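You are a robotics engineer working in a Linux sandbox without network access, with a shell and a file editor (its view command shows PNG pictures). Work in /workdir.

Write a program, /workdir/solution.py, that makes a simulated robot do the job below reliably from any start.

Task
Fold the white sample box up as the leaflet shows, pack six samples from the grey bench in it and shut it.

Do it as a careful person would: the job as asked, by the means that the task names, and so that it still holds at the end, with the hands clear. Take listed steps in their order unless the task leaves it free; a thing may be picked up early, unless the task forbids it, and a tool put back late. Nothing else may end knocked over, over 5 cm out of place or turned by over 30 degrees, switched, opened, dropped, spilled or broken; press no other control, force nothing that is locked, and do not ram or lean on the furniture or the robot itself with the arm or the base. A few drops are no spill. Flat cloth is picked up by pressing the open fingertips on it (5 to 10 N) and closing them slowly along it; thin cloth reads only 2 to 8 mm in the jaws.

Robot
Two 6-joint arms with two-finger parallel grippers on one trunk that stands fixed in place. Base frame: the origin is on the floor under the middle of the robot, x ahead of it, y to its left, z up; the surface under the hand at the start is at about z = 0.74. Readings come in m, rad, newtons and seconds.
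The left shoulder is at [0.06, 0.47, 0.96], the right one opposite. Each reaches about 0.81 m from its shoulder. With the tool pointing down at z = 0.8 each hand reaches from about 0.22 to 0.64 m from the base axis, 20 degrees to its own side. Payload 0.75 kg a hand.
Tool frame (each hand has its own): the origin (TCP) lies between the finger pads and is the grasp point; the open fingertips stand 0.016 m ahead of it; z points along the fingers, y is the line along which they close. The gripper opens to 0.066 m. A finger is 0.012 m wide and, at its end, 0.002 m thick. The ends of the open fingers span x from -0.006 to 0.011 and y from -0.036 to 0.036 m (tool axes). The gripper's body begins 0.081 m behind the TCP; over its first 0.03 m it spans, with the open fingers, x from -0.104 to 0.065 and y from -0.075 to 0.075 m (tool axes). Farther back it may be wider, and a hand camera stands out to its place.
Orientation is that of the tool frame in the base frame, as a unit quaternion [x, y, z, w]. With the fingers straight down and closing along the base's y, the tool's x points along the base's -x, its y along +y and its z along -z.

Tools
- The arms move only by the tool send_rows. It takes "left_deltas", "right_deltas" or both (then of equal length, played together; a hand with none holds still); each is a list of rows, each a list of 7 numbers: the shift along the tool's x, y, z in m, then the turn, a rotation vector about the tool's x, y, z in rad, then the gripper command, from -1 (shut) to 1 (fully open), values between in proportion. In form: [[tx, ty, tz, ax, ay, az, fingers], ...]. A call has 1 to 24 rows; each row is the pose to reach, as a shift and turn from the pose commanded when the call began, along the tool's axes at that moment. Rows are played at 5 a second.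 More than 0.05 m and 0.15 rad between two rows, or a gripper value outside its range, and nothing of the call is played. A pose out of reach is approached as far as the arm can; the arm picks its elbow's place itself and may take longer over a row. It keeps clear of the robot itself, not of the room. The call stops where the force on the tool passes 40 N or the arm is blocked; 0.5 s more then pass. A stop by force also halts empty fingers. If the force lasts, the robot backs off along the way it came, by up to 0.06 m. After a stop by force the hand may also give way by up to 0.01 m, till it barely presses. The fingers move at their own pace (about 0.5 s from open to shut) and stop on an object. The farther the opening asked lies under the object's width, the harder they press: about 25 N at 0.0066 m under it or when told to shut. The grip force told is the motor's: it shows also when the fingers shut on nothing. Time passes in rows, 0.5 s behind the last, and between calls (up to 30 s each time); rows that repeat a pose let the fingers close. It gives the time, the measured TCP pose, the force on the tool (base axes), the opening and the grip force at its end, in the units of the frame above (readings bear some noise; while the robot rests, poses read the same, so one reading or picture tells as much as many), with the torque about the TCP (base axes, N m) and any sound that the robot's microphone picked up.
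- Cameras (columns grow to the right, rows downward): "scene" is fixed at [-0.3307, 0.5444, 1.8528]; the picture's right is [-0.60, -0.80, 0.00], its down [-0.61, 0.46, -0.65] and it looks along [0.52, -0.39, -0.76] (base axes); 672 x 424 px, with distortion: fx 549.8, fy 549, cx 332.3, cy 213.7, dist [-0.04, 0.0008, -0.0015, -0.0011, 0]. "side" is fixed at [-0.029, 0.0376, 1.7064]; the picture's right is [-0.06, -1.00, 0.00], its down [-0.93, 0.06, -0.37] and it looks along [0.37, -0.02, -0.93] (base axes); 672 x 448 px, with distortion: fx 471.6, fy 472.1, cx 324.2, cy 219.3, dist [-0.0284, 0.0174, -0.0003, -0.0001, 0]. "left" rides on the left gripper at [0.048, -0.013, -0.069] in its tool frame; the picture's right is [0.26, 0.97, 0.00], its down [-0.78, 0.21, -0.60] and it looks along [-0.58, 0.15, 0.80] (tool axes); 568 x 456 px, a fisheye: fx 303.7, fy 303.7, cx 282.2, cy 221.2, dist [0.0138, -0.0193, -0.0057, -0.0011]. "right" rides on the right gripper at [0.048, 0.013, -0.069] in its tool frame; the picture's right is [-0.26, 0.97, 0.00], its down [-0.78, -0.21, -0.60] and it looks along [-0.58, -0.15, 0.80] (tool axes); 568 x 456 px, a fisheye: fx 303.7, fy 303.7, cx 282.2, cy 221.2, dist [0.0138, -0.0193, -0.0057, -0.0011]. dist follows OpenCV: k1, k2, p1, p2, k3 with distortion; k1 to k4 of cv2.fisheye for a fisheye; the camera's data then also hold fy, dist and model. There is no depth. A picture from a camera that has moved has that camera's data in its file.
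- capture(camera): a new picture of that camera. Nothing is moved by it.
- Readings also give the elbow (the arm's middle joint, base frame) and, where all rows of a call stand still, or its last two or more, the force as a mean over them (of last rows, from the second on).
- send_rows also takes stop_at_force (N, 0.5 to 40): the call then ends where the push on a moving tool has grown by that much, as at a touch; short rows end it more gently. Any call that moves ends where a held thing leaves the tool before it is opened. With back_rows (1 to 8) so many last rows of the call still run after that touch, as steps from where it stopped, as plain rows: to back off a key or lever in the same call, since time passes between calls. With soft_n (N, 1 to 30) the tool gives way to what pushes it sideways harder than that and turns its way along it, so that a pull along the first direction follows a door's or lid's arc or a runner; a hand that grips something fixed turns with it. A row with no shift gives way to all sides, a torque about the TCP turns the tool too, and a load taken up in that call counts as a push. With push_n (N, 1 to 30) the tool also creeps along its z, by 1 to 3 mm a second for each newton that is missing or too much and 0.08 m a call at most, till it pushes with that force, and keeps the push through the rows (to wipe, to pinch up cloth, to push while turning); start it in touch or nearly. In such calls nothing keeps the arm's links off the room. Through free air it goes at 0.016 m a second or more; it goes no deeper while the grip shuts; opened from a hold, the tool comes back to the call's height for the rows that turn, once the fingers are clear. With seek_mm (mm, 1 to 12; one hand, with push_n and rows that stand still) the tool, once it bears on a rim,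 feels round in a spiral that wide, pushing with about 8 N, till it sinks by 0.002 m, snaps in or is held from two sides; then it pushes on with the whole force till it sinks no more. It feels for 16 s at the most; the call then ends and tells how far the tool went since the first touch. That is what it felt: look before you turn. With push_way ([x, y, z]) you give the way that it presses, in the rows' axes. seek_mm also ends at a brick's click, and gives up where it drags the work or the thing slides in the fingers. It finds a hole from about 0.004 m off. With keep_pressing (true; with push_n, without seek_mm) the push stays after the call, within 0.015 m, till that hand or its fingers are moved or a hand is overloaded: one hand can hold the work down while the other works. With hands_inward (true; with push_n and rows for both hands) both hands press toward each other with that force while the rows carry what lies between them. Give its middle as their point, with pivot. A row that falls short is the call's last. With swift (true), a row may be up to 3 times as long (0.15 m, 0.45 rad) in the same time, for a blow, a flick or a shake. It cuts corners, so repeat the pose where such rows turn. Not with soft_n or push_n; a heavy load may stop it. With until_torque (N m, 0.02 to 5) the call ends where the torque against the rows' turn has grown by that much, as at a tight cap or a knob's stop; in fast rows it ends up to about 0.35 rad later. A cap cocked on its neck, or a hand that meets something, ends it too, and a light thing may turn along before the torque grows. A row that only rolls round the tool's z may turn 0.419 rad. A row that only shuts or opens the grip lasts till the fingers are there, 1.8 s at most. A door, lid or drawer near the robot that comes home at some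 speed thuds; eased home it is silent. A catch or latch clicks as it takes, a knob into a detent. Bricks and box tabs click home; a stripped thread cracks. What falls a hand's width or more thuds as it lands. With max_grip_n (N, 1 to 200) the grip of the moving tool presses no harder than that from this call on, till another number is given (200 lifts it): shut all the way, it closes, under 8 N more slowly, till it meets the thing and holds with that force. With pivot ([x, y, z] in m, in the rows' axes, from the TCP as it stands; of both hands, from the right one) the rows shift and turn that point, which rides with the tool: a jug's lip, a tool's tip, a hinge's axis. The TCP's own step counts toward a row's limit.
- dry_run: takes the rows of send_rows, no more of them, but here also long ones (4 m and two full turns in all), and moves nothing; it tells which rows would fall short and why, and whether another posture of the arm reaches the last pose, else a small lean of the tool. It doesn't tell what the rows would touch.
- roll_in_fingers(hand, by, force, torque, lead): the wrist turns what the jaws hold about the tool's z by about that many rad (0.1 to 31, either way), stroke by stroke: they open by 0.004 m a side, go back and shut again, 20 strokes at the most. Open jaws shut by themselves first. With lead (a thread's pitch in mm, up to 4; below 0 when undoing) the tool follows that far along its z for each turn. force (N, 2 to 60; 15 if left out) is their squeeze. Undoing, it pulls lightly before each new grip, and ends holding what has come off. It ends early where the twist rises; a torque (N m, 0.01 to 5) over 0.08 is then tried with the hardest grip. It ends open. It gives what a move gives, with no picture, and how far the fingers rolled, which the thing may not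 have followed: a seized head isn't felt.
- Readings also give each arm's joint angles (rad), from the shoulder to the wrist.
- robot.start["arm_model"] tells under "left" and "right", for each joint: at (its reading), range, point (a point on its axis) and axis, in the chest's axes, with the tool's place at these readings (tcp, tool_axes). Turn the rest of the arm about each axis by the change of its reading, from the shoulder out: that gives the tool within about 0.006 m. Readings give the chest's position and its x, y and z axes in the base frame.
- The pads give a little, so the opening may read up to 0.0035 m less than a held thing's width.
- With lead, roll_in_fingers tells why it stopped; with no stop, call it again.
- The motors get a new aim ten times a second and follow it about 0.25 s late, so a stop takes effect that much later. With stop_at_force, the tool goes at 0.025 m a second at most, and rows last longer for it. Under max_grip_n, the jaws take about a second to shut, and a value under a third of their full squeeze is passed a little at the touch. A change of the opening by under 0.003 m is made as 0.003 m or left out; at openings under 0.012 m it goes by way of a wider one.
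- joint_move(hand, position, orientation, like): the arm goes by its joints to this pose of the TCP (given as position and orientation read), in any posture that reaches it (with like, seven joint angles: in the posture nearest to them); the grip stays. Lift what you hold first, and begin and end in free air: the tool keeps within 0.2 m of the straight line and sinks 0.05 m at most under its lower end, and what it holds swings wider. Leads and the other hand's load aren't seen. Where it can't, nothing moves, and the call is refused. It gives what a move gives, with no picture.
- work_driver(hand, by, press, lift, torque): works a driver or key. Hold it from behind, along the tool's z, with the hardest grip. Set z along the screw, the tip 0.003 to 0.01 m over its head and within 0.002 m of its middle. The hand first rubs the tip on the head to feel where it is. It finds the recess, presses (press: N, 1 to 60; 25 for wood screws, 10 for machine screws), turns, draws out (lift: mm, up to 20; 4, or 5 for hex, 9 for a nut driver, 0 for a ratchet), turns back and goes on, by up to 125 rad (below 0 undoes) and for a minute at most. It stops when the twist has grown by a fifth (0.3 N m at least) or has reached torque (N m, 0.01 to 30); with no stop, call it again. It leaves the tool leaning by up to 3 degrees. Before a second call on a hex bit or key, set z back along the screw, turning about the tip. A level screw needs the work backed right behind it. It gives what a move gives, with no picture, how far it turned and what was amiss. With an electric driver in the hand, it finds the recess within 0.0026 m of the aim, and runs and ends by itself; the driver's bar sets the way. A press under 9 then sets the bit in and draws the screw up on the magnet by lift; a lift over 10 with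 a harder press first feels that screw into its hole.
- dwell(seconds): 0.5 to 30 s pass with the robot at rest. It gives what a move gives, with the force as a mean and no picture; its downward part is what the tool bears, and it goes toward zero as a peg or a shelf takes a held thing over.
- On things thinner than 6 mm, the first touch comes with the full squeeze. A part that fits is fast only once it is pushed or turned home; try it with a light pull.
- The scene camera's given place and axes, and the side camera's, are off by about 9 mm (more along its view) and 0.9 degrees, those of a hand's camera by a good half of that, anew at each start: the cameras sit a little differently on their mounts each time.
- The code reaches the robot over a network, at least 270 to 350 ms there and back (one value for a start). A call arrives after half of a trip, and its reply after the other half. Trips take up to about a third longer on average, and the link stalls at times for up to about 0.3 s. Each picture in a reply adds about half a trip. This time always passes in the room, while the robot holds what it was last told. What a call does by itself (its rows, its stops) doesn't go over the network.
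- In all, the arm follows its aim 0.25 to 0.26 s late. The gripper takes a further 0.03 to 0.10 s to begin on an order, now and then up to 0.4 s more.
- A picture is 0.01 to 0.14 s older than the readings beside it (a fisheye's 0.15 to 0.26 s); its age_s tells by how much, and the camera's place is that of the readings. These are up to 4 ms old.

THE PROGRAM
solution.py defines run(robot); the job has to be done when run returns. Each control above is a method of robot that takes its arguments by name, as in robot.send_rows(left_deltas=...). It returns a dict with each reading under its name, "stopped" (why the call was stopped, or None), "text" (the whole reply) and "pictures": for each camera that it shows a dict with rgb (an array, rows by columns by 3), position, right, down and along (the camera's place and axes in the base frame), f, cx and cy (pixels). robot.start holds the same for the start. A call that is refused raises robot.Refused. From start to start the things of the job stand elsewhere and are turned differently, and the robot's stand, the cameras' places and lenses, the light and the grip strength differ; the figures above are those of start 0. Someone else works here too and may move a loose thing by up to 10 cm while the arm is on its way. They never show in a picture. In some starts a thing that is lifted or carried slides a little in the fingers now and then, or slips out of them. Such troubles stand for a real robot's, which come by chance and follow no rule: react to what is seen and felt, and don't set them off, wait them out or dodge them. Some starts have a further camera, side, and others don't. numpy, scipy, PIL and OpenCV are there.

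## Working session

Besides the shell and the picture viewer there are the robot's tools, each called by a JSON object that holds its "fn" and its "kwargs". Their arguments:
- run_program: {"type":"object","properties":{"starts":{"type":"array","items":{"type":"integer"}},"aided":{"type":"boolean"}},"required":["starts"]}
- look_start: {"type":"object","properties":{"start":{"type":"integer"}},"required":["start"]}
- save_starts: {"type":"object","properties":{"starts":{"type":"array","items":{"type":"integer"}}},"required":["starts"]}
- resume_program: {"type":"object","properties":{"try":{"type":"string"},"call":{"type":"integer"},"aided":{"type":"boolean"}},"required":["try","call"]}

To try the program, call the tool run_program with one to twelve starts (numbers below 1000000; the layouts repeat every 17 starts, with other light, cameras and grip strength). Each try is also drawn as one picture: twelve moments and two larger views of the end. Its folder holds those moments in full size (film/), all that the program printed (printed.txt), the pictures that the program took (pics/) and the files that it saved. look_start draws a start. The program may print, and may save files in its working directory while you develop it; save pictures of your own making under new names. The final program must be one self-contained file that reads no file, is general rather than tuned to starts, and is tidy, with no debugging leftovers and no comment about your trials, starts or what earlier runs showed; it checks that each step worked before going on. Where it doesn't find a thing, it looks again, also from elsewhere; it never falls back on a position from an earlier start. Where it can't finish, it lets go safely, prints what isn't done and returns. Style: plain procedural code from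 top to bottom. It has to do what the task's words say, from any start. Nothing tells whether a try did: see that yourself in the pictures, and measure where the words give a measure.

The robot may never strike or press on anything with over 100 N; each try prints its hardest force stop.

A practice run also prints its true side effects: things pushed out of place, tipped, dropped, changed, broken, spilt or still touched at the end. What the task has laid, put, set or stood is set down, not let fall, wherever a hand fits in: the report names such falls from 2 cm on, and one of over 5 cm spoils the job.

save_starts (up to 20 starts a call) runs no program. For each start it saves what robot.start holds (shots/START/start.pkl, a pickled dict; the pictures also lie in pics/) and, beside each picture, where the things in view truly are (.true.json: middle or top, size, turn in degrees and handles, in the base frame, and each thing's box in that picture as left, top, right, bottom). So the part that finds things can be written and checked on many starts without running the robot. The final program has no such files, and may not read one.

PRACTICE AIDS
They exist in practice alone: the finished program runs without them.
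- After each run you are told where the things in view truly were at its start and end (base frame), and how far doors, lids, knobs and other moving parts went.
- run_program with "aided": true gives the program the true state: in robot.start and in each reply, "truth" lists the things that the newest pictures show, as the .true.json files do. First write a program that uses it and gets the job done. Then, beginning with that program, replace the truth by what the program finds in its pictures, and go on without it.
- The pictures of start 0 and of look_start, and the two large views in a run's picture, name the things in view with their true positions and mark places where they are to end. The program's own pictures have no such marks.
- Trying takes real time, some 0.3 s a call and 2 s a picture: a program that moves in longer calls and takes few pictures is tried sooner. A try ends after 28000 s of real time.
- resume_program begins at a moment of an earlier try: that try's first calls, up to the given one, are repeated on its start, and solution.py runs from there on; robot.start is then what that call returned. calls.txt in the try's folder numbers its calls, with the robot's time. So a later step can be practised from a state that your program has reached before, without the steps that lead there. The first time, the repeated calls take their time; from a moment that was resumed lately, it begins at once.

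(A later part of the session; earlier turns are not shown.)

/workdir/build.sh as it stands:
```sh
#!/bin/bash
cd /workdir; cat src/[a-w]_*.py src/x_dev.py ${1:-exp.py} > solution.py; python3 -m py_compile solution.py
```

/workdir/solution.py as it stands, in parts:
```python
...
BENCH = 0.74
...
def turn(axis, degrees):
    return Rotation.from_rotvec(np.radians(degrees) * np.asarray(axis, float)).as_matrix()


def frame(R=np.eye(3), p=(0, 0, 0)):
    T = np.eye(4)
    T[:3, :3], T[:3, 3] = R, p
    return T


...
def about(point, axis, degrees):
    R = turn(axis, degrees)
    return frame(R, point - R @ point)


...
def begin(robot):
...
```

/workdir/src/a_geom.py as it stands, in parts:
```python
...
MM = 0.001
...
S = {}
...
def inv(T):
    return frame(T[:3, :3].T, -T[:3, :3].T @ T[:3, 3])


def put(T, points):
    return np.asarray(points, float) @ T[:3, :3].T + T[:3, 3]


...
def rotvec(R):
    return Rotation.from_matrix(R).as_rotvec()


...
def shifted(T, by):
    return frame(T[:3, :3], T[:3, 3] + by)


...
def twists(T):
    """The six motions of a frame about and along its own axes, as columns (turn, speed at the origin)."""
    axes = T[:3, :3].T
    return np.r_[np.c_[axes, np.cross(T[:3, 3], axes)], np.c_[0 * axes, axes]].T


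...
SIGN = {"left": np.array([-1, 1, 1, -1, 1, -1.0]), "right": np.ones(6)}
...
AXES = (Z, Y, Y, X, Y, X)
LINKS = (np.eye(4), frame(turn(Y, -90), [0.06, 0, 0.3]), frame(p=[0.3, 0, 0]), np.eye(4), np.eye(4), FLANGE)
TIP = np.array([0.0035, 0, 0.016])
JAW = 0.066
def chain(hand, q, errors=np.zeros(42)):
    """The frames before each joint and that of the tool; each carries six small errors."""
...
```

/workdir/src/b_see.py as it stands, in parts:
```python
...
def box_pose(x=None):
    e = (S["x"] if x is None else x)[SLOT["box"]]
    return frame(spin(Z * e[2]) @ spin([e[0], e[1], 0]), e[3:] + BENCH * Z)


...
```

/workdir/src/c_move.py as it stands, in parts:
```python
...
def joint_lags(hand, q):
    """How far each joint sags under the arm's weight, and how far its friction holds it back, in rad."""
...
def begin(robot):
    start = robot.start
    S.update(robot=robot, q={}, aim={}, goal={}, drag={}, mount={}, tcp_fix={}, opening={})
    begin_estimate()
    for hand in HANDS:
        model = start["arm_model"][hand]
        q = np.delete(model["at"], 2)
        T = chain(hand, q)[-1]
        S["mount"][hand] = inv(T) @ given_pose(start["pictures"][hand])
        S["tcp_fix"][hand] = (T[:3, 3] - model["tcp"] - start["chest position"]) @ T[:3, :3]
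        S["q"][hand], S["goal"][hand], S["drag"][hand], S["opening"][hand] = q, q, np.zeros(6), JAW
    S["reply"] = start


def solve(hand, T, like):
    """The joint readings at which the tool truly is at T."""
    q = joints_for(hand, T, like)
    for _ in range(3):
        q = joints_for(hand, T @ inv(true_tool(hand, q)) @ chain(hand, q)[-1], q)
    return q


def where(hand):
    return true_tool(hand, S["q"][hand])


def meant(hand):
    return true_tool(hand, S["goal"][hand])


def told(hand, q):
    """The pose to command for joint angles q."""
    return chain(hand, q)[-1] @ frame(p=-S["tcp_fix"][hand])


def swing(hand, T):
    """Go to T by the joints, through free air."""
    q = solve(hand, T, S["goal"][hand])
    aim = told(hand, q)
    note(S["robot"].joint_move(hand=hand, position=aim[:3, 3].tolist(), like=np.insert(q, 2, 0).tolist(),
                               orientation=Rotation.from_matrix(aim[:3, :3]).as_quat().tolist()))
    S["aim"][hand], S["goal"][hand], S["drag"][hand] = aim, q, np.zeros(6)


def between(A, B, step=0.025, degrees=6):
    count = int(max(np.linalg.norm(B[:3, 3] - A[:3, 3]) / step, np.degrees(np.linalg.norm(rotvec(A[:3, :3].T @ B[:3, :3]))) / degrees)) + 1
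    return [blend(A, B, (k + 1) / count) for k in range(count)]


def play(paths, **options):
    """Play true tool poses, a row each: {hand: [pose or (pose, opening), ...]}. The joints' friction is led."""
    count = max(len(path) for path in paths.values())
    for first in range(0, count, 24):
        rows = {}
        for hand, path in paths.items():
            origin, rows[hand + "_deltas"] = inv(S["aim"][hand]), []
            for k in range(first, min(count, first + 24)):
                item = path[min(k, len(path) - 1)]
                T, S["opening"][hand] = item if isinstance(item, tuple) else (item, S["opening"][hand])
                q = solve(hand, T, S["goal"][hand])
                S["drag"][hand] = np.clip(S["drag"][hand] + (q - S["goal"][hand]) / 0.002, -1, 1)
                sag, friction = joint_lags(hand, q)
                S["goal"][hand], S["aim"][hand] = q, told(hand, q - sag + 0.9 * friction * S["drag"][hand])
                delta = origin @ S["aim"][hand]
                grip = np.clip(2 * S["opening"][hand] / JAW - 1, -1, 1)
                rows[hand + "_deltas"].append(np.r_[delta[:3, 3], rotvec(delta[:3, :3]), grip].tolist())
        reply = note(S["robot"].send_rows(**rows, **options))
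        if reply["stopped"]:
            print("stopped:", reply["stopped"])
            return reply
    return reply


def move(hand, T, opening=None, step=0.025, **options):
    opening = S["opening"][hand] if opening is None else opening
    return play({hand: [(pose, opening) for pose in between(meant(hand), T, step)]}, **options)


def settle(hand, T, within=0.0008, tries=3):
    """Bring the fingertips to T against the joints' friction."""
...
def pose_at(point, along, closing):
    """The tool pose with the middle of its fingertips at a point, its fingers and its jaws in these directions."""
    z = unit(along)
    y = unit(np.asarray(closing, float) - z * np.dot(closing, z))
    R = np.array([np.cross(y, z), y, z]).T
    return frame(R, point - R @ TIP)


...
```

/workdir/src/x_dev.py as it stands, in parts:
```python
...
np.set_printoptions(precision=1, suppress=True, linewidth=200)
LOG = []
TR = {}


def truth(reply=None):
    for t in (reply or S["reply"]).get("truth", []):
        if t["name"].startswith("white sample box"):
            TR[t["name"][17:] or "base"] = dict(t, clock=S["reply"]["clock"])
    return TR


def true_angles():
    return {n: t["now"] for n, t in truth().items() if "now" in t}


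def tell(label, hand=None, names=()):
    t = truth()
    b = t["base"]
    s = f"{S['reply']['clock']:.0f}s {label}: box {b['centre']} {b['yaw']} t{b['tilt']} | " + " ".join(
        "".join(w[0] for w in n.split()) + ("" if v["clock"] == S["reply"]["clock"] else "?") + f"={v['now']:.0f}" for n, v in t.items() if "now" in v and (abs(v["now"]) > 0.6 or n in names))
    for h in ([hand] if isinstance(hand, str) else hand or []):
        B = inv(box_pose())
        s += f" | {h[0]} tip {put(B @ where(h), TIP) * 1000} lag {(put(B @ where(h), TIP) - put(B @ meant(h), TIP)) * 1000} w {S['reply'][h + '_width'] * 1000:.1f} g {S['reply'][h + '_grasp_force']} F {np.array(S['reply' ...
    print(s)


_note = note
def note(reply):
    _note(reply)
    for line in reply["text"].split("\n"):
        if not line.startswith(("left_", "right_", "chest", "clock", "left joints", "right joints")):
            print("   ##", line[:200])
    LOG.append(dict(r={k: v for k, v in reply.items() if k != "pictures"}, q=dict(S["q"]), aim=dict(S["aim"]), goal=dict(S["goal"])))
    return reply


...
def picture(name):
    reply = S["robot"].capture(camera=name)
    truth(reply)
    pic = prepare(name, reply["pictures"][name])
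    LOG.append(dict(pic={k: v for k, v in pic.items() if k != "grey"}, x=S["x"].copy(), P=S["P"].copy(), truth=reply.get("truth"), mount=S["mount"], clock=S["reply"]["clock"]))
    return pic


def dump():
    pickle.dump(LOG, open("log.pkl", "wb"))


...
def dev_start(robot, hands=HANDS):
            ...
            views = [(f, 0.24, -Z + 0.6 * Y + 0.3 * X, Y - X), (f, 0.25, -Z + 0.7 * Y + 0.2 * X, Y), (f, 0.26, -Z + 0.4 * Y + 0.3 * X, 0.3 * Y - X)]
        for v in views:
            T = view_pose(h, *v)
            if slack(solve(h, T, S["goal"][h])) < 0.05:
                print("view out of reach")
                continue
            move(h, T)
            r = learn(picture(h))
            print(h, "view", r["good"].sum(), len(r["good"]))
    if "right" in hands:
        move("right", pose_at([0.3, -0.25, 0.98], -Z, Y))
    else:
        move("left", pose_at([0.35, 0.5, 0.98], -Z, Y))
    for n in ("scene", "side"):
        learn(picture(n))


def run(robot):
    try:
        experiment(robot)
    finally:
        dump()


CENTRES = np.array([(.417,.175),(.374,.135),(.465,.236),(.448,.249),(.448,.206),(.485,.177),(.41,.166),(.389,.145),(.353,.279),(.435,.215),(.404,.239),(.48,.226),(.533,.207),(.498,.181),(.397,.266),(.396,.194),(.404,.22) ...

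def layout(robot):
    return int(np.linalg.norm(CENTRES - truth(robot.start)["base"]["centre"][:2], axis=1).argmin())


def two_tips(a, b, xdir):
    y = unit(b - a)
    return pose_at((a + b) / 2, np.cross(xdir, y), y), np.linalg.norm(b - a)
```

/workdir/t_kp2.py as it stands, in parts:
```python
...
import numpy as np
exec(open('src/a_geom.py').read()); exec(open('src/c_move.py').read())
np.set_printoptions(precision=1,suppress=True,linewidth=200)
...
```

```bash
cd /workdir
python3 - <<'EOF'
s=open('src/c_move.py').read()
a=s.index('def play('); b=s.index('def move(')
s=s[:a]+'''def row(T, opening=None, force=None, at=None):
    """One row: the tool's true pose, the jaws' opening, and a force that the hand is to exert at a point."""
    return T, opening, np.zeros(6) if force is None else np.r_[np.cross(put(T, TIP) if at is None else at, force), force]


def play(paths, **options):
    """Play rows, {hand: [row, ...]}. The command leads the joints' sag and friction, and the force asked for."""
    count = max(len(path) for path in paths.values())
    for first in range(0, count, 24):
        rows = {}
        for hand, path in paths.items():
            origin, rows[hand + "_deltas"] = inv(S["aim"][hand]), []
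            for k in range(first, min(count, first + 24)):
                T, opening, wrench = path[min(k, len(path) - 1)]
                S["opening"][hand] = S["opening"][hand] if opening is None else opening
                q = solve(hand, T, S["goal"][hand])
                torques = [wrench @ twists(F)[:, :3] @ axis for F, axis in zip(chain(hand, q), AXES)]
                strain = GIVE * SIGN[hand] * torques
                S["drag"][hand] = np.clip(S["drag"][hand] + (q + strain - S["goal"][hand] - S["strain"][hand]) / 0.002, -1, 1)
                sag, friction = joint_lags(hand, q)
                S["goal"][hand], S["strain"][hand] = q, strain
                S["aim"][hand] = told(hand, q + strain - sag + 0.9 * friction * S["drag"][hand])
                delta = origin @ S["aim"][hand]
                grip = np.clip(2 * S["opening"][hand] / JAW - 1, -1, 1)
                rows[hand + "_deltas"].append(np.r_[delta[:3, 3], rotvec(delta[:3, :3]), grip].tolist())
        reply = note(S["robot"].send_rows(**rows, **options))
        if reply["stopped"] or any("out of reach" in key for key in reply):
            for hand in paths:
                S["aim"][hand], S["goal"][hand], S["strain"][hand] = told(hand, S["q"][hand]), S["q"][hand], np.zeros(6)
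            return False
    return True


'''+s[b:]
s=s.replace('''    opening = S["opening"][hand] if opening is None else opening
    return play({hand: [(pose, opening) for pose in between(meant(hand), T, step)]}, **options)''','''    return play({hand: [row(pose, opening) for pose in between(meant(hand), T, step)]}, **options)''')
s=s.replace('S.update(robot=robot, q={}, aim={}, goal={}, drag={},','S.update(robot=robot, q={}, aim={}, goal={}, drag={}, strain={},')
s=s.replace('''        S["q"][hand], S["goal"][hand], S["drag"][hand], S["opening"][hand] = q, q, np.zeros(6), JAW
''','''        S["q"][hand], S["goal"][hand], S["opening"][hand] = q, q, JAW
        S["drag"][hand] = S["strain"][hand] = np.zeros(6)
''')
s=s.replace('''    S["aim"][hand], S["goal"][hand], S["drag"][hand] = aim, q, np.zeros(6)
''','''    S["aim"][hand], S["goal"][hand], S["drag"][hand], S["strain"][hand] = aim, q, np.zeros(6), np.zeros(6)
''')
open('src/c_move.py','w').write(s)
s=open('src/a_geom.py').read()
s=s.replace('TIP = np.array(','GIVE = np.array([0.012, 0.0038, 0.0044, 0.03, 0.02, 0.05])\nTIP = np.array(')
open('src/a_geom.py','w').write(s)
s=open('src/x_dev.py').read()
s=s.replace('("left_", "right_", "chest", "clock", "left joints", "right joints")','("left_", "right_", "chest", "clock", "left joints", "right joints", "stops so far")')
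a=s.index('def tell('); b=s.index('_note = note')
s=s[:a]+'''def tell(label, hand=None, names=()):
    t = truth()
    b = t["base"]
    s = f"{S['reply']['clock']:.0f}s {label}: box {b['centre'][0]*1000:.0f},{b['centre'][1]*1000:.0f},{b['yaw']:.0f}" + (f" t{b['tilt']}" if b["tilt"] else "") + " " + " ".join(
        "".join(w[0] for w in n.split()) + ("" if v["clock"] == S["reply"]["clock"] else "?") + f"={v['now']:.0f}" for n, v in t.items() if "now" in v and (abs(v["now"]) > 0.6 or n in names))
    fmt = lambda v, d=1: ",".join(f"{x:.{d}f}" for x in v)
    for h in ([hand] if isinstance(hand, str) else hand or []):
        B = inv(box_pose())
        s += f" |{h[0]} {fmt(put(B @ where(h), TIP) * 1000, 0)} lag {fmt((put(B @ where(h), TIP) - put(B @ meant(h), TIP)) * 1000)} w{S['reply'][h + '_width'] * 1000:.1f} g{S['reply'][h + '_grasp_force']:.0f} F{fmt(np.array(S['reply'][h + '_force']) @ B[:3, :3].T, 0)}"
    print(s)


'''+s[b:]
s=s.replace('''            print(h, "view", r["good"].sum(), len(r["good"]))\n''','')
open('src/x_dev.py','w').write(s)
EOF
cat > exp.py <<'EOF'

def experiment(robot):
    dev_start(robot, ["left"])
    v = layout(robot)
    B = box_pose(); h = "left"
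    P = lambda x, y, z: put(B, np.array([x, y, z]) * MM)
    ax = B[:3, :3]
    move(h, pose_at(P(-110, 0, 80), -Z, ax[:, 0]))
    def outer_row(x, z, tau, w, force=0, share=0):
        t = np.radians(tau); o = np.array([x, 0, z]); i = o - w * np.array([-np.cos(t), 0, np.sin(t)])
        return row(two_tips(P(*o), P(*i), ax[:, 1])[0], w * MM, -Z * force, P(*(o + (i - o) * share)))
    r = outer_row(-145.5, 5, -7, 65)
    move(h, r[0], r[1]); settle(h, r[0])
    play({h: [outer_row(-145.5, z, -7, 65, f) for z, f in ((2, 0), (0, 0), (0, 3))] + [outer_row(x, 0, -7, 65, 3) for x in (-143, -141, -139, -138)]}); tell("edge", h)
    tip = put(inv(B) @ where(h), TIP) * 1000
    x0 = tip[0] - 32.3
    press = {4: 14, 11: 20}.get(v, 17)
    play({h: [outer_row(x0, 0, t, 65, f, s) for t, f, s in ((-5, 3, 0), (-2.7, 5, 0.3), (-2.7, 10, 0.6), (-2.7, press, 0.8))]}); tell("press", h)
    a = 19
    xc = x0 + 45
    def pose(tau, w, lead, force=press):
        t = np.radians(tau)
        inner = np.array([xc + a, 0, 3.0 + 1.5 * np.sin(max(t, 0))])
        return row(two_tips(P(*(inner + max(w, 0.1) * np.array([-np.cos(t), 0, np.sin(t)]))), P(*inner), ax[:, 1])[0], (w - lead) * MM, -Z * force, P(*inner))
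    def edge(theta):
        t = np.radians(theta)
        return np.array([a + 45 * np.cos(t) + 1.5 * np.sin(t), -1.5 + 45 * np.sin(t) - 1.5 * np.cos(t)])
    def hold(theta, depth):
        e = edge(theta); d = np.linalg.norm(e)
        return np.degrees(np.arctan2(e[1], e[0]) - np.arcsin(depth / d)), np.sqrt(d * d - depth * depth) - 0.087 * depth
    def width(theta, tau):
        e = edge(theta); t = np.radians(tau)
        depth = e[1] * np.cos(t) - e[0] * np.sin(t)
        return e[0] * np.cos(t) + e[1] * np.sin(t) - 0.087 * depth, depth
    cur = list(hold(0, 0))
    def go(points, lead=0, force=press, **kw):
        rows = []
        for tau, w in points:
            n = int(max(abs(tau - cur[0]) / 2.5, abs(w - cur[1]) / 3)) + 1
            for k in range(n):
                t, ww = cur[0] + (tau - cur[0]) * (k + 1) / n, cur[1] + (w - cur[1]) * (k + 1) / n
                rows.append(pose(t, ww, lead, force))
            cur[:] = tau, w
        if not play({h: rows}, **kw): raise Stuck
    ang = lambda: true_angles()["left side"]
    go([hold(0, 0)] * 3, 4); tell("squeeze", h)
    go([hold(t, 0) for t in range(2, 18, 2)], 4.5); tell("lift", h)
    go([hold(t, 0) for t in range(18, 36, 2)], 5); tell("lift", h)
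    go([hold(t, 0) for t in range(32, 20, -3)], 3); tell("back", h)
    go([(cur[0], 66), (0, 66)], force=6); tell("level", h); picture("left")
    t0 = ang()
    if t0 < 3: return
    w, depth = width(t0, 0)
    go([(0, w)] * 3, 4); tell("squeeze", h)
    go([hold(t, depth) for t in np.arange(t0, 70, 3)], 4); tell(f"lift {cur[0]:.0f}", h); picture("left")
    go([hold(t, depth) for t in np.arange(66, 50, -3)], 2)
    go([(cur[0], 62), (0, 62)], force=6); tell("level", h); picture("left")
    if ang() < 30: return
    for top in (90, 110, 130):
        t0 = ang()
        path = []
        for t in np.arange(t0, top + 0.1, 2.5):
            tau = max(0, t - 82, min(t - t0, t - 50) * 0.5)
            path.append((tau, width(t, tau)[0]))
        go(path, 2); tell(f"fold {top} {cur[0]:.0f} {cur[1]:.0f}", h); picture("left")
        go([(cur[0], 45), (0, 52)], force=6); tell("level", h)
    move(h, shifted(meant(h), Z * 0.1)); picture("side"); picture("scene"); tell("away", h)
    note(robot.dwell(seconds=30)); tell("wait")
EOF
./build.sh
```

```text
(no output)
```

{"fn": "run_program", "kwargs": {"starts": [4,11], "aided": true}}

```text
start 4: the program ran to its end; ended at 52 s after 27 calls; force stops 0; side effects: sample box is still touched; picture: runs/010_start4/film.png
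truly, at the start (base frame, m): white sample box middle [0.448, 0.206, 0.741], turned -3.0 degrees; sample middle [0.506, -0.023, 0.749], turned -72.0 degrees; white sample box inside top [0.449, 0.207, 0.743], turned -3.0 degrees; sample middle [0.322, -0.017, 0.749], turned -82.0 degrees; sample middle [0.257, -0.117, 0.749], turned -99.0 degrees; sample middle [0.407, -0.031, 0.749], turned -61.0 degrees; sample middle [0.53, -0.123, 0.749], turned -112.0 degrees; sample middle [0.352, -0.126, 0.749], turned -100.0 degrees; white sample box left side middle [0.329, 0.213, 0.741], turned to 0.0 degrees (shut 90.0, open 0.0); white sample box left front ear middle [0.323, 0.106, 0.741], turned to -0.0 degrees (shut 90.0, open 0.0); white sample box front wall middle [0.442, 0.101, 0.741], turned to -0.0 degrees (shut 90.0, open 0.0); white sample box wall top middle [0.441, 0.076, 0.741], turned to -0.0 degrees (shut 90.0, open 0.0); white sample box left back ear middle [0.336, 0.316, 0.741], turned to 0.0 degrees (shut 90.0, open 0.0); white sample box back wall middle [0.455, 0.31, 0.741], turned to -0.0 degrees (shut 90.0, open 0.0); white sample box inner wall middle [0.439, 0.05, 0.741], turned to 0.0 degrees (shut 90.0, open 0.0); white sample box right side middle [0.567, 0.198, 0.741], turned to 0.0 degrees (shut 90.0, open 0.0)
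truly, at the end (base frame, m): white sample box middle [0.449, 0.206, 0.741], turned -3.0 degrees; sample middle [0.506, -0.023, 0.749], turned -72.0 degrees; white sample box inside top [0.449, 0.207, 0.743], turned -3.0 degrees; sample middle [0.322, -0.017, 0.749], turned -82.0 degrees; sample middle [0.257, -0.117, 0.749], turned -99.0 degrees; sample middle [0.407, -0.031, 0.749], turned -61.0 degrees; sample middle [0.53, -0.123, 0.749], turned -112.0 degrees; sample middle [0.352, -0.126, 0.749], turned -100.0 degrees; white sample box left side middle [0.33, 0.213, 0.742], turned to 0.0 degrees (shut 90.0, open 0.0); white sample box left front ear middle [0.323, 0.106, 0.742], turned to 0.0 degrees (shut 90.0, open 0.0); white sample box left back ear middle [0.336, 0.316, 0.742], turned to 0.1 degrees (shut 90.0, open 0.0); white sample box front wall middle [0.442, 0.102, 0.742], turned to 0.0 degrees (shut 90.0, open 0.0); white sample box back wall middle [0.455, 0.31, 0.741], turned to 0.0 degrees (shut 90.0, open 0.0); white sample box wall top middle [0.441, 0.076, 0.742], turned to -0.0 degrees (shut 90.0, open 0.0); white sample box inner wall middle [0.439, 0.05, 0.742], turned to -0.0 degrees (shut 90.0, open 0.0); white sample box left lid wing middle [0.352, 0.418, 0.742], turned to 0.0 degrees (shut 90.0, open 0.0)
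truly, parts that move: white sample box left side turns from 90 (shut) to 0 (open) degrees: 0 at the start, 0 to 0 on the way, 0 at the end; white sample box left front ear turns from 90 (shut) to 0 (open) degrees: -0 at the start, -0 to -0 on the way, 0 at the end; white sample box front wall turns from 90 (shut) to 0 (open) degrees: -0 at the start, -0 to -0 on the way, 0 at the end; white sample box wall top turns from 90 (shut) to 0 (open) degrees: -0 at the start, -0 to -0 on the way, -0 at the end; white sample box left back ear turns from 90 (shut) to 0 (open) degrees: 0 at the start, 0 to 0.1 on the way, 0.1 at the end; white sample box back wall turns from 90 (shut) to 0 (open) degrees: -0 at the start, -0 to -0 on the way, 0 at the end; white sample box inner wall turns from 90 (shut) to 0 (open) degrees: 0 at the start, 0 to 0 on the way, -0 at the end; white sample box right side turns from 90 (shut) to 0 (open) degrees: 0 at the start, 0 to 0 on the way, 0 at the end
38s edge: box 448,206,-3  |l -111,-2,4 lag -5.6,-2.2,-0.3 w66.0 g0 F-10,4,8
40s press: box 448,206,-3  |l -112,-2,1 lag -0.4,-1.7,-0.3 w65.3 g0 F2,-3,14
41s squeeze: box 447,205,-4  |l -113,-2,1 lag -1.7,-1.5,-0.2 w61.2 g2 F0,-2,16
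44s lift: box 447,205,-4  |l -113,-1,7 lag -1.9,-1.1,-1.1 w60.0 g0 F-4,2,15
47s lift: box 447,205,-4  |l -110,-1,13 lag -1.7,-1.0,-2.0 w55.9 g0 F-6,3,14
48s back: box 447,205,-4  |l -112,-1,10 lag -2.0,-1.0,-1.2 w58.7 g0 F5,-5,5
51s level: box 449,206,-3  |l -114,-1,3 lag -1.5,-0.8,-0.2 w65.5 g0 F6,-4,0

start 11: the program ran to its end; ended at 51 s after 27 calls; force stops 0; side effects: sample box is still touched; picture: runs/010_start11/film.png
truly, at the start (base frame, m): white sample box middle [0.48, 0.226, 0.741], turned 1.0 degrees; sample middle [0.414, -0.045, 0.749], turned -101.0 degrees; white sample box inside top [0.48, 0.228, 0.743], turned 1.0 degrees; sample middle [0.547, -0.108, 0.749], turned -69.0 degrees; sample middle [0.347, -0.136, 0.749], turned -111.0 degrees; sample middle [0.313, -0.037, 0.749], turned -60.0 degrees; sample middle [0.462, -0.192, 0.749], turned -83.0 degrees; sample middle [0.551, -0.187, 0.749], turned -87.0 degrees; white sample box left front ear middle [0.362, 0.118, 0.741], turned to -0.0 degrees (shut 90.0, open 0.0); white sample box left side middle [0.361, 0.225, 0.741], turned to 0.0 degrees (shut 90.0, open 0.0); white sample box front wall middle [0.481, 0.122, 0.741], turned to -0.0 degrees (shut 90.0, open 0.0); white sample box wall top middle [0.482, 0.096, 0.741], turned to -0.0 degrees (shut 90.0, open 0.0); white sample box inner wall middle [0.482, 0.071, 0.741], turned to 0.0 degrees (shut 90.0, open 0.0); white sample box left back ear middle [0.36, 0.329, 0.741], turned to 0.0 degrees (shut 90.0, open 0.0); white sample box back wall middle [0.479, 0.331, 0.741], turned to -0.0 degrees (shut 90.0, open 0.0); white sample box right front ear middle [0.6, 0.121, 0.741], turned to -0.0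 degrees (shut 90.0, open 0.0)
truly, at the end (base frame, m): white sample box middle [0.479, 0.226, 0.741], turned 0.0 degrees; sample middle [0.414, -0.045, 0.749], turned -101.0 degrees; white sample box inside top [0.479, 0.228, 0.743], turned 0.0 degrees; sample middle [0.547, -0.108, 0.749], turned -69.0 degrees; sample middle [0.347, -0.136, 0.749], turned -111.0 degrees; sample middle [0.313, -0.037, 0.749], turned -60.0 degrees; sample middle [0.462, -0.192, 0.749], turned -83.0 degrees; sample middle [0.551, -0.187, 0.749], turned -87.0 degrees; white sample box left side middle [0.36, 0.225, 0.742], turned to 0.0 degrees (shut 90.0, open 0.0); white sample box left front ear middle [0.36, 0.119, 0.742], turned to 0.1 degrees (shut 90.0, open 0.0); white sample box left back ear middle [0.359, 0.329, 0.742], turned to 0.0 degrees (shut 90.0, open 0.0); white sample box front wall middle [0.479, 0.122, 0.742], turned to 0.0 degrees (shut 90.0, open 0.0); white sample box back wall middle [0.478, 0.33, 0.742], turned to 0.0 degrees (shut 90.0, open 0.0); white sample box wall top middle [0.48, 0.096, 0.742], turned to -0.0 degrees (shut 90.0, open 0.0); white sample box inner wall middle [0.48, 0.071, 0.742], turned to -0.0 degrees (shut 90.0, open 0.0); white sample box left lid wing middle [0.368, 0.432, 0.742], turned to 0.0 degrees (shut 90.0, open 0.0)
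truly, parts that move: white sample box left front ear turns from 90 (shut) to 0 (open) degrees: -0 at the start, -0 to 0.1 on the way, 0.1 at the end; white sample box left side turns from 90 (shut) to 0 (open) degrees: 0 at the start, 0 to 0 on the way, 0 at the end; white sample box front wall turns from 90 (shut) to 0 (open) degrees: -0 at the start, -0 to -0 on the way, 0 at the end; white sample box wall top turns from 90 (shut) to 0 (open) degrees: -0 at the start, -0 to -0 on the way, -0 at the end; white sample box inner wall turns from 90 (shut) to 0 (open) degrees: 0 at the start, 0 to 0 on the way, -0 at the end; white sample box left back ear turns from 90 (shut) to 0 (open) degrees: 0 at the start, 0 to 0 on the way, 0 at the end; white sample box back wall turns from 90 (shut) to 0 (open) degrees: -0 at the start, -0 to -0 on the way, 0 at the end; white sample box right front ear turns from 90 (shut) to 0 (open) degrees: -0 at the start, -0 to -0 on the way, -0 at the end
37s edge: box 480,226,1  |l -113,-1,4 lag -7.0,-0.8,-0.1 w65.9 g0 F-12,6,13
39s press: box 480,226,1  |l -113,-0,1 lag -0.7,-0.2,-0.1 w64.7 g0 F2,-1,20
40s squeeze: box 479,226,0  |l -113,0,1 lag 0.2,0.2,-0.1 w60.8 g3 F2,-2,21
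42s lift: box 479,226,0  |l -112,-0,7 lag 0.2,-0.1,-0.6 w59.7 g0 F-4,3,19
45s lift: box 478,226,0  |l -109,-0,13 lag 1.0,-0.4,-1.6 w54.6 g0 F-7,4,23
48s back: box 478,226,0  |l -112,-0,10 lag -0.8,-0.0,-0.4 w60.1 g0 F4,-3,14
50s level: box 479,226,0  |l -115,-0,3 lag -1.3,-0.1,-0.0 w65.5 g0 F5,-3,3
```

```bash
cd /workdir
python3 - <<'EOF'
s=open('exp.py').read()
a=s.index('    r = outer_row(-145.5'); b=s.index('    def pose(tau')
s=s[:a]+'''    r = outer_row(-144.5, 5, -2.7, 66)
    move(h, r[0], r[1]); settle(h, r[0])
    play({h: [outer_row(-144.5, z, -2.7, 66, f, 0.5) for z, f in ((2, 0), (0, 0), (0, 4), (0, 7))] + [outer_row(-144.5, 0, -2.7, w, 7, 0.6) for w in (63, 60, 59, 59)]}); tell("edge", h)
    press = {4: 14, 11: 20}.get(v, 17)
    w0 = S["reply"]["left_width"] * 1000
    x0 = (put(inv(B) @ where(h), TIP) * 1000)[0] - w0 / 2
    play({h: [outer_row(x0, 0, -2.7, w0, f, 0.8) for f in (10, press)]}); tell("press", h)
    a = w0 - 45
    xc = x0 + 45
'''+s[b:]
open('exp.py','w').write(s)
EOF
./build.sh
```

```text
(no output)
```

{"fn": "run_program", "kwargs": {"starts": [4,11], "aided": true}}

```text
start 4: the program ran to its end; ended at 52 s after 27 calls; force stops 0; side effects: sample box is still touched; picture: runs/011_start4/film.png
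truly, at the start (base frame, m): white sample box middle [0.448, 0.206, 0.741], turned -3.0 degrees; sample middle [0.506, -0.023, 0.749], turned -72.0 degrees; white sample box inside top [0.449, 0.207, 0.743], turned -3.0 degrees; sample middle [0.322, -0.017, 0.749], turned -82.0 degrees; sample middle [0.257, -0.117, 0.749], turned -99.0 degrees; sample middle [0.407, -0.031, 0.749], turned -61.0 degrees; sample middle [0.53, -0.123, 0.749], turned -112.0 degrees; sample middle [0.352, -0.126, 0.749], turned -100.0 degrees; white sample box left side middle [0.329, 0.213, 0.741], turned to 0.0 degrees (shut 90.0, open 0.0); white sample box left front ear middle [0.323, 0.106, 0.741], turned to -0.0 degrees (shut 90.0, open 0.0); white sample box front wall middle [0.442, 0.101, 0.741], turned to -0.0 degrees (shut 90.0, open 0.0); white sample box wall top middle [0.441, 0.076, 0.741], turned to -0.0 degrees (shut 90.0, open 0.0); white sample box left back ear middle [0.336, 0.316, 0.741], turned to 0.0 degrees (shut 90.0, open 0.0); white sample box back wall middle [0.455, 0.31, 0.741], turned to -0.0 degrees (shut 90.0, open 0.0); white sample box inner wall middle [0.439, 0.05, 0.741], turned to 0.0 degrees (shut 90.0, open 0.0); white sample box right side middle [0.567, 0.198, 0.741], turned to 0.0 degrees (shut 90.0, open 0.0)
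truly, at the end (base frame, m): white sample box middle [0.448, 0.206, 0.741], turned -4.0 degrees; sample middle [0.506, -0.023, 0.749], turned -72.0 degrees; white sample box inside top [0.448, 0.208, 0.743], turned -4.0 degrees; sample middle [0.322, -0.017, 0.749], turned -82.0 degrees; sample middle [0.257, -0.117, 0.749], turned -99.0 degrees; sample middle [0.407, -0.031, 0.749], turned -61.0 degrees; sample middle [0.53, -0.123, 0.749], turned -112.0 degrees; sample middle [0.352, -0.126, 0.749], turned -100.0 degrees; white sample box left side middle [0.329, 0.213, 0.742], turned to 0.0 degrees (shut 90.0, open 0.0); white sample box left front ear middle [0.323, 0.107, 0.742], turned to 0.0 degrees (shut 90.0, open 0.0); white sample box left back ear middle [0.336, 0.317, 0.742], turned to 0.0 degrees (shut 90.0, open 0.0); white sample box front wall middle [0.442, 0.102, 0.742], turned to 0.0 degrees (shut 90.0, open 0.0); white sample box back wall middle [0.455, 0.31, 0.741], turned to 0.0 degrees (shut 90.0, open 0.0); white sample box wall top middle [0.44, 0.076, 0.742], turned to -0.0 degrees (shut 90.0, open 0.0); white sample box inner wall middle [0.439, 0.051, 0.742], turned to -0.0 degrees (shut 90.0, open 0.0); white sample box left lid wing middle [0.352, 0.419, 0.742], turned to 0.0 degrees (shut 90.0, open 0.0)
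truly, parts that move: white sample box left side turns from 90 (shut) to 0 (open) degrees: 0 at the start, 0 to 0.1 on the way, 0 at the end; white sample box left front ear turns from 90 (shut) to 0 (open) degrees: -0 at the start, -0 to -0 on the way, 0 at the end; white sample box front wall turns from 90 (shut) to 0 (open) degrees: -0 at the start, -0 to -0 on the way, 0 at the end; white sample box wall top turns from 90 (shut) to 0 (open) degrees: -0 at the start, -0 to -0 on the way, -0 at the end; white sample box left back ear turns from 90 (shut) to 0 (open) degrees: 0 at the start, 0 to 0 on the way, 0 at the end; white sample box back wall turns from 90 (shut) to 0 (open) degrees: -0 at the start, -0 to -0 on the way, 0 at the end; white sample box inner wall turns from 90 (shut) to 0 (open) degrees: 0 at the start, 0 to 0 on the way, -0 at the end; white sample box right side turns from 90 (shut) to 0 (open) degrees: 0 at the start, 0 to 0 on the way, 0 at the end
38s edge: box 447,206,-4  |l -113,-0,1 lag 1.7,-0.2,-0.4 w59.5 g0 F7,-5,-0
40s press: box 447,206,-4  |l -113,-0,1 lag -0.0,-0.3,-0.6 w59.4 g0 F4,-3,14
41s squeeze: box 447,206,-4  |l -114,-0,1 lag -0.5,-0.3,-0.7 w57.8 g7 F5,-4,13
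44s lift: box 447,206,-4  |l -113,-0,7 lag -0.2,-0.3,-1.2 w55.0 g0 F-2,1,15
46s lift: box 447,206,-4  |l -110,-0,13 lag 0.3,-0.4,-2.1 w51.3 g0 F-5,2,12
48s back: box 447,206,-4  |l -112,-0,9 lag -0.2,-0.2,-1.3 w54.0 g0 F7,-6,4
51s level: box 448,206,-4  |l -117,0,3 lag -0.6,0.3,-0.4 w65.8 g0 F6,-4,-0

start 11: the program crashed; ended at 77 s after 34 calls; force stops 0; side effects: sample box left side is still touched; picture: runs/011_start11/film.png
truly, at the start (base frame, m): white sample box middle [0.48, 0.226, 0.741], turned 1.0 degrees; sample middle [0.414, -0.045, 0.749], turned -101.0 degrees; white sample box inside top [0.48, 0.228, 0.743], turned 1.0 degrees; sample middle [0.547, -0.108, 0.749], turned -69.0 degrees; sample middle [0.347, -0.136, 0.749], turned -111.0 degrees; sample middle [0.313, -0.037, 0.749], turned -60.0 degrees; sample middle [0.462, -0.192, 0.749], turned -83.0 degrees; sample middle [0.551, -0.187, 0.749], turned -87.0 degrees; white sample box left front ear middle [0.362, 0.118, 0.741], turned to -0.0 degrees (shut 90.0, open 0.0); white sample box left side middle [0.361, 0.225, 0.741], turned to 0.0 degrees (shut 90.0, open 0.0); white sample box front wall middle [0.481, 0.122, 0.741], turned to -0.0 degrees (shut 90.0, open 0.0); white sample box wall top middle [0.482, 0.096, 0.741], turned to -0.0 degrees (shut 90.0, open 0.0); white sample box inner wall middle [0.482, 0.071, 0.741], turned to 0.0 degrees (shut 90.0, open 0.0); white sample box left back ear middle [0.36, 0.329, 0.741], turned to 0.0 degrees (shut 90.0, open 0.0); white sample box back wall middle [0.479, 0.331, 0.741], turned to -0.0 degrees (shut 90.0, open 0.0); white sample box right front ear middle [0.6, 0.121, 0.741], turned to -0.0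 degrees (shut 90.0, open 0.0)
truly, at the end (base frame, m): white sample box middle [0.483, 0.225, 0.741], turned 0.0 degrees; sample middle [0.414, -0.045, 0.749], turned -101.0 degrees; white sample box inside top [0.483, 0.227, 0.743], turned 0.0 degrees; sample middle [0.547, -0.108, 0.749], turned -69.0 degrees; sample middle [0.347, -0.136, 0.749], turned -111.0 degrees; sample middle [0.313, -0.037, 0.749], turned -60.0 degrees; sample middle [0.462, -0.192, 0.749], turned -83.0 degrees; sample middle [0.551, -0.187, 0.749], turned -87.0 degrees; white sample box left side middle [0.376, 0.225, 0.761], turned to 60.7 degrees (shut 90.0, open 0.0); white sample box left front ear middle [0.376, 0.118, 0.761], turned to -0.0 degrees (shut 90.0, open 0.0); white sample box left back ear middle [0.376, 0.329, 0.761], turned to 0.0 degrees (shut 90.0, open 0.0); white sample box front wall middle [0.484, 0.121, 0.742], turned to 0.3 degrees (shut 90.0, open 0.0); white sample box back wall middle [0.483, 0.33, 0.742], turned to 0.0 degrees (shut 90.0, open 0.0); white sample box wall top middle [0.484, 0.095, 0.742], turned to -0.0 degrees (shut 90.0, open 0.0); white sample box inner wall middle [0.484, 0.07, 0.742], turned to -0.0 degrees (shut 90.0, open 0.0); white sample box left lid wing middle [0.374, 0.431, 0.742], turned to 0.0 degrees (shut 90.0, open 0.0)
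truly, parts that move: white sample box left front ear turns from 90 (shut) to 0 (open) degrees: -0 at the start, -0 to -0 on the way, -0 at the end; white sample box left side turns from 90 (shut) to 0 (open) degrees: 0 at the start, 0 to 65.2 on the way, 60.7 at the end; white sample box front wall turns from 90 (shut) to 0 (open) degrees: -0 at the start, -0 to 0.3 on the way, 0.3 at the end; white sample box wall top turns from 90 (shut) to 0 (open) degrees: -0 at the start, -0 to -0 on the way, -0 at the end; white sample box inner wall turns from 90 (shut) to 0 (open) degrees: 0 at the start, 0 to 0 on the way, -0 at the end; white sample box left back ear turns from 90 (shut) to 0 (open) degrees: 0 at the start, 0 to 0 on the way, 0 at the end; white sample box back wall turns from 90 (shut) to 0 (open) degrees: -0 at the start, -0 to 0.1 on the way, 0 at the end; white sample box right front ear turns from 90 (shut) to 0 (open) degrees: -0 at the start, -0 to -0 on the way, -0 at the end
38s edge: box 477,227,0  |l -114,1,1 lag 0.8,0.6,-0.1 w60.1 g1 F7,-3,-1
39s press: box 477,227,0  |l -114,1,1 lag -0.0,0.8,-0.1 w60.1 g2 F3,-2,19
41s squeeze: box 477,227,0  |l -114,1,1 lag 0.0,0.9,-0.1 w59.3 g9 F4,-1,20
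43s lift: box 477,227,0 ls=16 |l -114,1,8 lag -0.1,0.5,-0.2 w58.5 g6 F-6,4,21
47s lift: box 477,226,0 ls=34 |l -111,-0,14 lag 0.1,-0.0,-0.6 w56.6 g10 F-10,4,25
48s back: box 477,226,0 ls=23 |l -113,0,10 lag -0.4,0.4,-0.5 w57.7 g7 F4,-3,14
51s level: box 478,226,0 ls=13 |l -117,1,3 lag 0.5,0.9,-0.0 w65.5 g0 F6,-3,1
54s squeeze: box 476,226,0 ls=14 |l -116,1,3 lag -2.1,1.1,0.3 w56.2 g4 F-8,5,25
58s lift 41: box 476,226,0 ls=65 |l -107,-0,20 lag -3.4,-0.4,-0.8 w48.4 g11 F-16,9,30
65s level: box 480,225,0 ls=31 |l -115,-0,3 lag -0.2,-0.3,-0.3 w62.4 g0 F7,-4,1
   ## stopped in row 24 (left hand): the held thing left the tool; the commanded pose is now the measured one
Traceback (most recent call last):
  File "solution.py", line 670, in run
    experiment(robot)
    ~~~~~~~~~~^^^^^^^
  File "solution.py", line 749, in experiment
    go(path, 2); tell(f"fold {top} {cur[0]:.0f} {cur[1]:.0f}", h); picture("left")
    ~~^^^^^^^^^
  File "solution.py", line 728, in go
    if not play({h: rows}, **kw): raise Stuck
                                  ^^^^^^^^^^^
<run_path>.Stuck
```

```bash
cd /workdir
python3 - <<'EOF'
s=open('src/x_dev.py').read()
a=s.index('def run(robot):'); b=s.index('CENTRES =')
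s=s[:a]+'''class Counting:
    def __init__(self, robot):
        self.robot, self.start, self.Refused = robot, robot.start, robot.Refused

    def __getattr__(self, name):
        def call(**kw):
            CALLS[0] += 1
            return getattr(self.robot, name)(**kw)
        return call


CALLS = [0]
CKPT = {}


def checkpoint(label):
    CKPT[label] = (CALLS[0], pickle.dumps({k: v for k, v in S.items() if k != "robot"}), pickle.dumps(TR))
    print("ckpt", label, CALLS[0])


def restore(robot):
    import base64, zlib
    CALLS[0], state, tr = pickle.loads(zlib.decompress(base64.b64decode(RESUME)))
    S.update(pickle.loads(state), robot=robot)
    TR.update(pickle.loads(tr))


def run(robot):
    robot = Counting(robot)
    try:
        if RESUME:
            restore(robot)
        experiment(robot)
    finally:
        dump()
        pickle.dump(CKPT, open("ckpt.pkl", "wb"))


'''+s[b:]
s=s.replace('LOG = []','LOG = []\nRESUME = None\nFROM = None')
open('src/x_dev.py','w').write(s)
EOF
cat build.sh; cat > res.py <<'EOF'
# python3 res.py RUN START LABEL : build solution.py that resumes from that checkpoint
import sys,glob,pickle,base64,zlib,subprocess
subprocess.run(['./build.sh']+sys.argv[4:])
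d=glob.glob(f'runs/{int(sys.argv[1]):03d}_start{sys.argv[2]}')[0]
c=pickle.load(open(d+'/ckpt.pkl','rb'))[sys.argv[3]]
st=pickle.loads(c[1]); st['reply']={k:v for k,v in st['reply'].items() if k!='pictures'}
c=(c[0],pickle.dumps(st),c[2])
open('solution.py','a').write(f'\n\nRESUME = "{base64.b64encode(zlib.compress(pickle.dumps(c))).decode()}"\nFROM = "{sys.argv[3]}"\n')
print('try',d[5:],'call',c[0])
EOF
python3 - <<'EOF'
s=open('exp.py').read()
a=s.index('    if ang() < 30: return')
s=s[:a]+'''    move(h, shifted(meant(h), Z * 0.06)); checkpoint("bent")
    faces(h)


def true_box():
    t = truth(); b = t["base"]
    return frame(turn(Z, b["yaw"]), [*b["centre"][:2], BENCH])


def faces(h):
    def at(theta, r, name="left side"):
        B = true_box(); t = np.radians(theta)
        d = B[:3, :3] @ [-np.cos(t), 0, np.sin(t)]
        return pose_at(put(B, [-0.0965, 0, 0.0015]) + d * r * MM, -d, B[:3, :3] @ [np.sin(t), 0, np.cos(t)])
    ang = lambda: true_angles()["left side"]
    for top in (75, 90, 110, 130):
        t0 = max(ang(), 46)
        move(h, shifted(at(t0, 70), Z * 0.02), 0.036); move(h, at(t0, 60)); move(h, at(t0, 22), step=0.01)
        play({h: [row(meant(h), w) for w in (0.024, 0.012, 0, 0, 0)]}); tell("grip", h)
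        T = meant(h); B = true_box()
        path = [about(put(B, [-0.0965, 0, 0.0015]), B[:3, 1], t - t0) @ T for t in np.linspace(t0, top, int((top - t0) / 3) + 2)]
        play({h: [row(p, 0, -Z * 4) for p in path]}); tell(f"fold {top}", h); picture("left")
        back = path[int(len(path) * 0.4)]
        play({h: [row(p, 0, -Z * 2) for p in path[::-1][:int(len(path) * 0.6)]] + [row(back, w) for w in (0.02, 0.04, 0.06, 0.066)]}); tell("open", h)
        move(h, back @ frame(p=[0, 0, -0.05])); tell("rest", h)
    checkpoint("folded")
    note(S["robot"].dwell(seconds=30)); tell("wait")
'''
open('exp.py','w').write(s)
EOF
./build.sh
```

```text
#!/bin/bash
cd /workdir; cat src/[a-w]_*.py src/x_dev.py ${1:-exp.py} > solution.py; python3 -m py_compile solution.py
```

{"fn": "run_program", "kwargs": {"starts": [11], "aided": true}}

```text
start 11: the program crashed; ended at 59 s after 29 calls; force stops 0; side effects: sample box is still touched; picture: runs/012_start11/film.png
truly, at the start (base frame, m): white sample box middle [0.48, 0.226, 0.741], turned 1.0 degrees; sample middle [0.414, -0.045, 0.749], turned -101.0 degrees; white sample box inside top [0.48, 0.228, 0.743], turned 1.0 degrees; sample middle [0.547, -0.108, 0.749], turned -69.0 degrees; sample middle [0.347, -0.136, 0.749], turned -111.0 degrees; sample middle [0.313, -0.037, 0.749], turned -60.0 degrees; sample middle [0.462, -0.192, 0.749], turned -83.0 degrees; sample middle [0.551, -0.187, 0.749], turned -87.0 degrees; white sample box left front ear middle [0.362, 0.118, 0.741], turned to -0.0 degrees (shut 90.0, open 0.0); white sample box left side middle [0.361, 0.225, 0.741], turned to 0.0 degrees (shut 90.0, open 0.0); white sample box front wall middle [0.481, 0.122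, 0.741], turned to -0.0 degrees (shut 90.0, open 0.0); white sample box wall top middle [0.482, 0.096, 0.741], turned to -0.0 degrees (shut 90.0, open 0.0); white sample box inner wall middle [0.482, 0.071, 0.741], turned to 0.0 degrees (shut 90.0, open 0.0); white sample box left back ear middle [0.36, 0.329, 0.741], turned to 0.0 degrees (shut 90.0, open 0.0); white sample box back wall middle [0.479, 0.331, 0.741], turned to -0.0 degrees (shut 90.0, open 0.0); white sample box right front ear middle [0.6, 0.121, 0.741], turned to -0.0 degrees (shut 90.0, open 0.0)
truly, at the end (base frame, m): white sample box middle [0.486, 0.228, 0.741], turned 1.0 degrees; sample middle [0.414, -0.045, 0.749], turned -101.0 degrees; white sample box inside top [0.486, 0.23, 0.743], turned 1.0 degrees; sample middle [0.547, -0.108, 0.749], turned -69.0 degrees; sample middle [0.347, -0.136, 0.749], turned -111.0 degrees; sample middle [0.313, -0.037, 0.749], turned -60.0 degrees; sample middle [0.462, -0.192, 0.749], turned -83.0 degrees; sample middle [0.551, -0.187, 0.749], turned -87.0 degrees; white sample box left side middle [0.37, 0.227, 0.752], turned to 27.4 degrees (shut 90.0, open 0.0); white sample box left front ear middle [0.371, 0.12, 0.752], turned to 0.0 degrees (shut 90.0, open 0.0); white sample box left back ear middle [0.368, 0.33, 0.752], turned to 0.0 degrees (shut 90.0, open 0.0); white sample box front wall middle [0.488, 0.124, 0.742], turned to 0.1 degrees (shut 90.0, open 0.0); white sample box back wall middle [0.485, 0.333, 0.742], turned to 0.2 degrees (shut 90.0, open 0.0); white sample box wall top middle [0.488, 0.098, 0.742], turned to -0.0 degrees (shut 90.0, open 0.0); white sample box inner wall middle [0.489, 0.073, 0.742], turned to -0.0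 degrees (shut 90.0, open 0.0); white sample box left lid wing middle [0.374, 0.433, 0.742], turned to 0.0 degrees (shut 90.0, open 0.0)
truly, parts that move: white sample box left front ear turns from 90 (shut) to 0 (open) degrees: -0 at the start, -0 to -0 on the way, 0 at the end; white sample box left side turns from 90 (shut) to 0 (open) degrees: 0 at the start, 0 to 32.7 on the way, 27.4 at the end; white sample box front wall turns from 90 (shut) to 0 (open) degrees: -0 at the start, -0 to 0.1 on the way, 0.1 at the end; white sample box wall top turns from 90 (shut) to 0 (open) degrees: -0 at the start, -0 to -0 on the way, -0 at the end; white sample box inner wall turns from 90 (shut) to 0 (open) degrees: 0 at the start, 0 to 0 on the way, -0 at the end; white sample box left back ear turns from 90 (shut) to 0 (open) degrees: 0 at the start, 0 to 0 on the way, 0 at the end; white sample box back wall turns from 90 (shut) to 0 (open) degrees: -0 at the start, -0 to 0.2 on the way, 0.2 at the end; white sample box right front ear turns from 90 (shut) to 0 (open) degrees: -0 at the start, -0 to -0 on the way, -0 at the end
38s edge: box 477,227,0  |l -115,0,2 lag -0.3,0.4,0.2 w60.8 g1 F8,-4,-0
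39s press: box 477,227,0  |l -115,1,2 lag 0.0,0.7,0.2 w60.8 g2 F4,-0,20
40s squeeze: box 476,227,0  |l -115,1,2 lag 0.3,0.7,0.2 w59.3 g7 F7,-3,22
43s lift: box 476,227,0 ls=15 |l -114,0,7 lag 0.2,0.4,-0.5 w58.5 g7 F-6,2,21
46s lift: box 476,227,0 ls=33 |l -112,-0,14 lag 0.2,-0.1,-0.8 w56.6 g7 F-9,5,24
48s back: box 475,227,0 ls=11 |l -114,0,10 lag -0.5,0.3,-0.9 w55.8 g0 F5,-3,14
50s level: box 476,227,0 ls=11 |l -119,0,3 lag -0.9,0.1,0.2 w65.9 g0 F5,-5,2
53s squeeze: box 475,227,0 ls=12 |l -117,0,3 lag -2.2,0.3,0.1 w56.9 g2 F-7,4,24
   ## stopped in row 20 (left hand): the held thing left the tool; the commanded pose is now the measured one
Traceback (most recent call last):
  File "solution.py", line 702, in run
    experiment(robot)
    ~~~~~~~~~~^^^^^^^
  File "solution.py", line 772, in experiment
    go([hold(t, depth) for t in np.arange(t0, 70, 3)], 4); tell(f"lift {cur[0]:.0f}", h); picture("left")
    ~~^^^^^^^^^^^^^^^^^^^^^^^^^^^^^^^^^^^^^^^^^^^^^^^^^^^
  File "solution.py", line 761, in go
    if not play({h: rows}, **kw): raise Stuck
                                  ^^^^^^^^^^^
<run_path>.Stuck
```

```bash
cd /workdir; tail -5 runs/011_start11/calls.txt; python3 - <<'EOF'
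import pickle,numpy as np
src=open('solution.py').read()
exec(src)
class R: pass
r=R(); r.start=pickle.load(open('shots/11/start.pkl','rb'))
begin(r)
L=pickle.load(open('runs/011_start11/log.pkl','rb'))
print(len(L),[ (i+1,e['r']['clock'] if 'r' in e else 'pic') for i,e in enumerate(L)][-5:])
pic=[e for e in L if 'pic' in e][-1]; e=[e for e in L if 'r' in e][-2]
S.update(x=pic['x'],P=pic['P'],mount=pic['mount'],q=e['q'],aim=e['aim'],goal=e['goal'],reply=e['r'])
S['opening']['left']=0.062
truth(dict(truth=pic['truth']))
CALLS[0]=33
checkpoint('bent'); pickle.dump(CKPT,open('runs/011_start11/ckpt.pkl','wb'))
s=open('exp.py').read()
s=s.replace('def experiment(robot):\n','def experiment(robot):\n    if FROM:\n        move("left", shifted(meant("left"), Z * 0.06))\n        return faces("left")\n')
open('exp.py','w').write(s)
EOF
python3 res.py 11 11 bent
```

```text
30 58.5 s capture
31 61.2 s send_rows
32 65.1 s send_rows
33 65.4 s capture
34 76.5 s send_rows
34 [(30, 'pic'), (31, 61.2), (32, 65.1), (33, 'pic'), (34, 76.5)]
ckpt bent 33
try 011_start11 call 33
```

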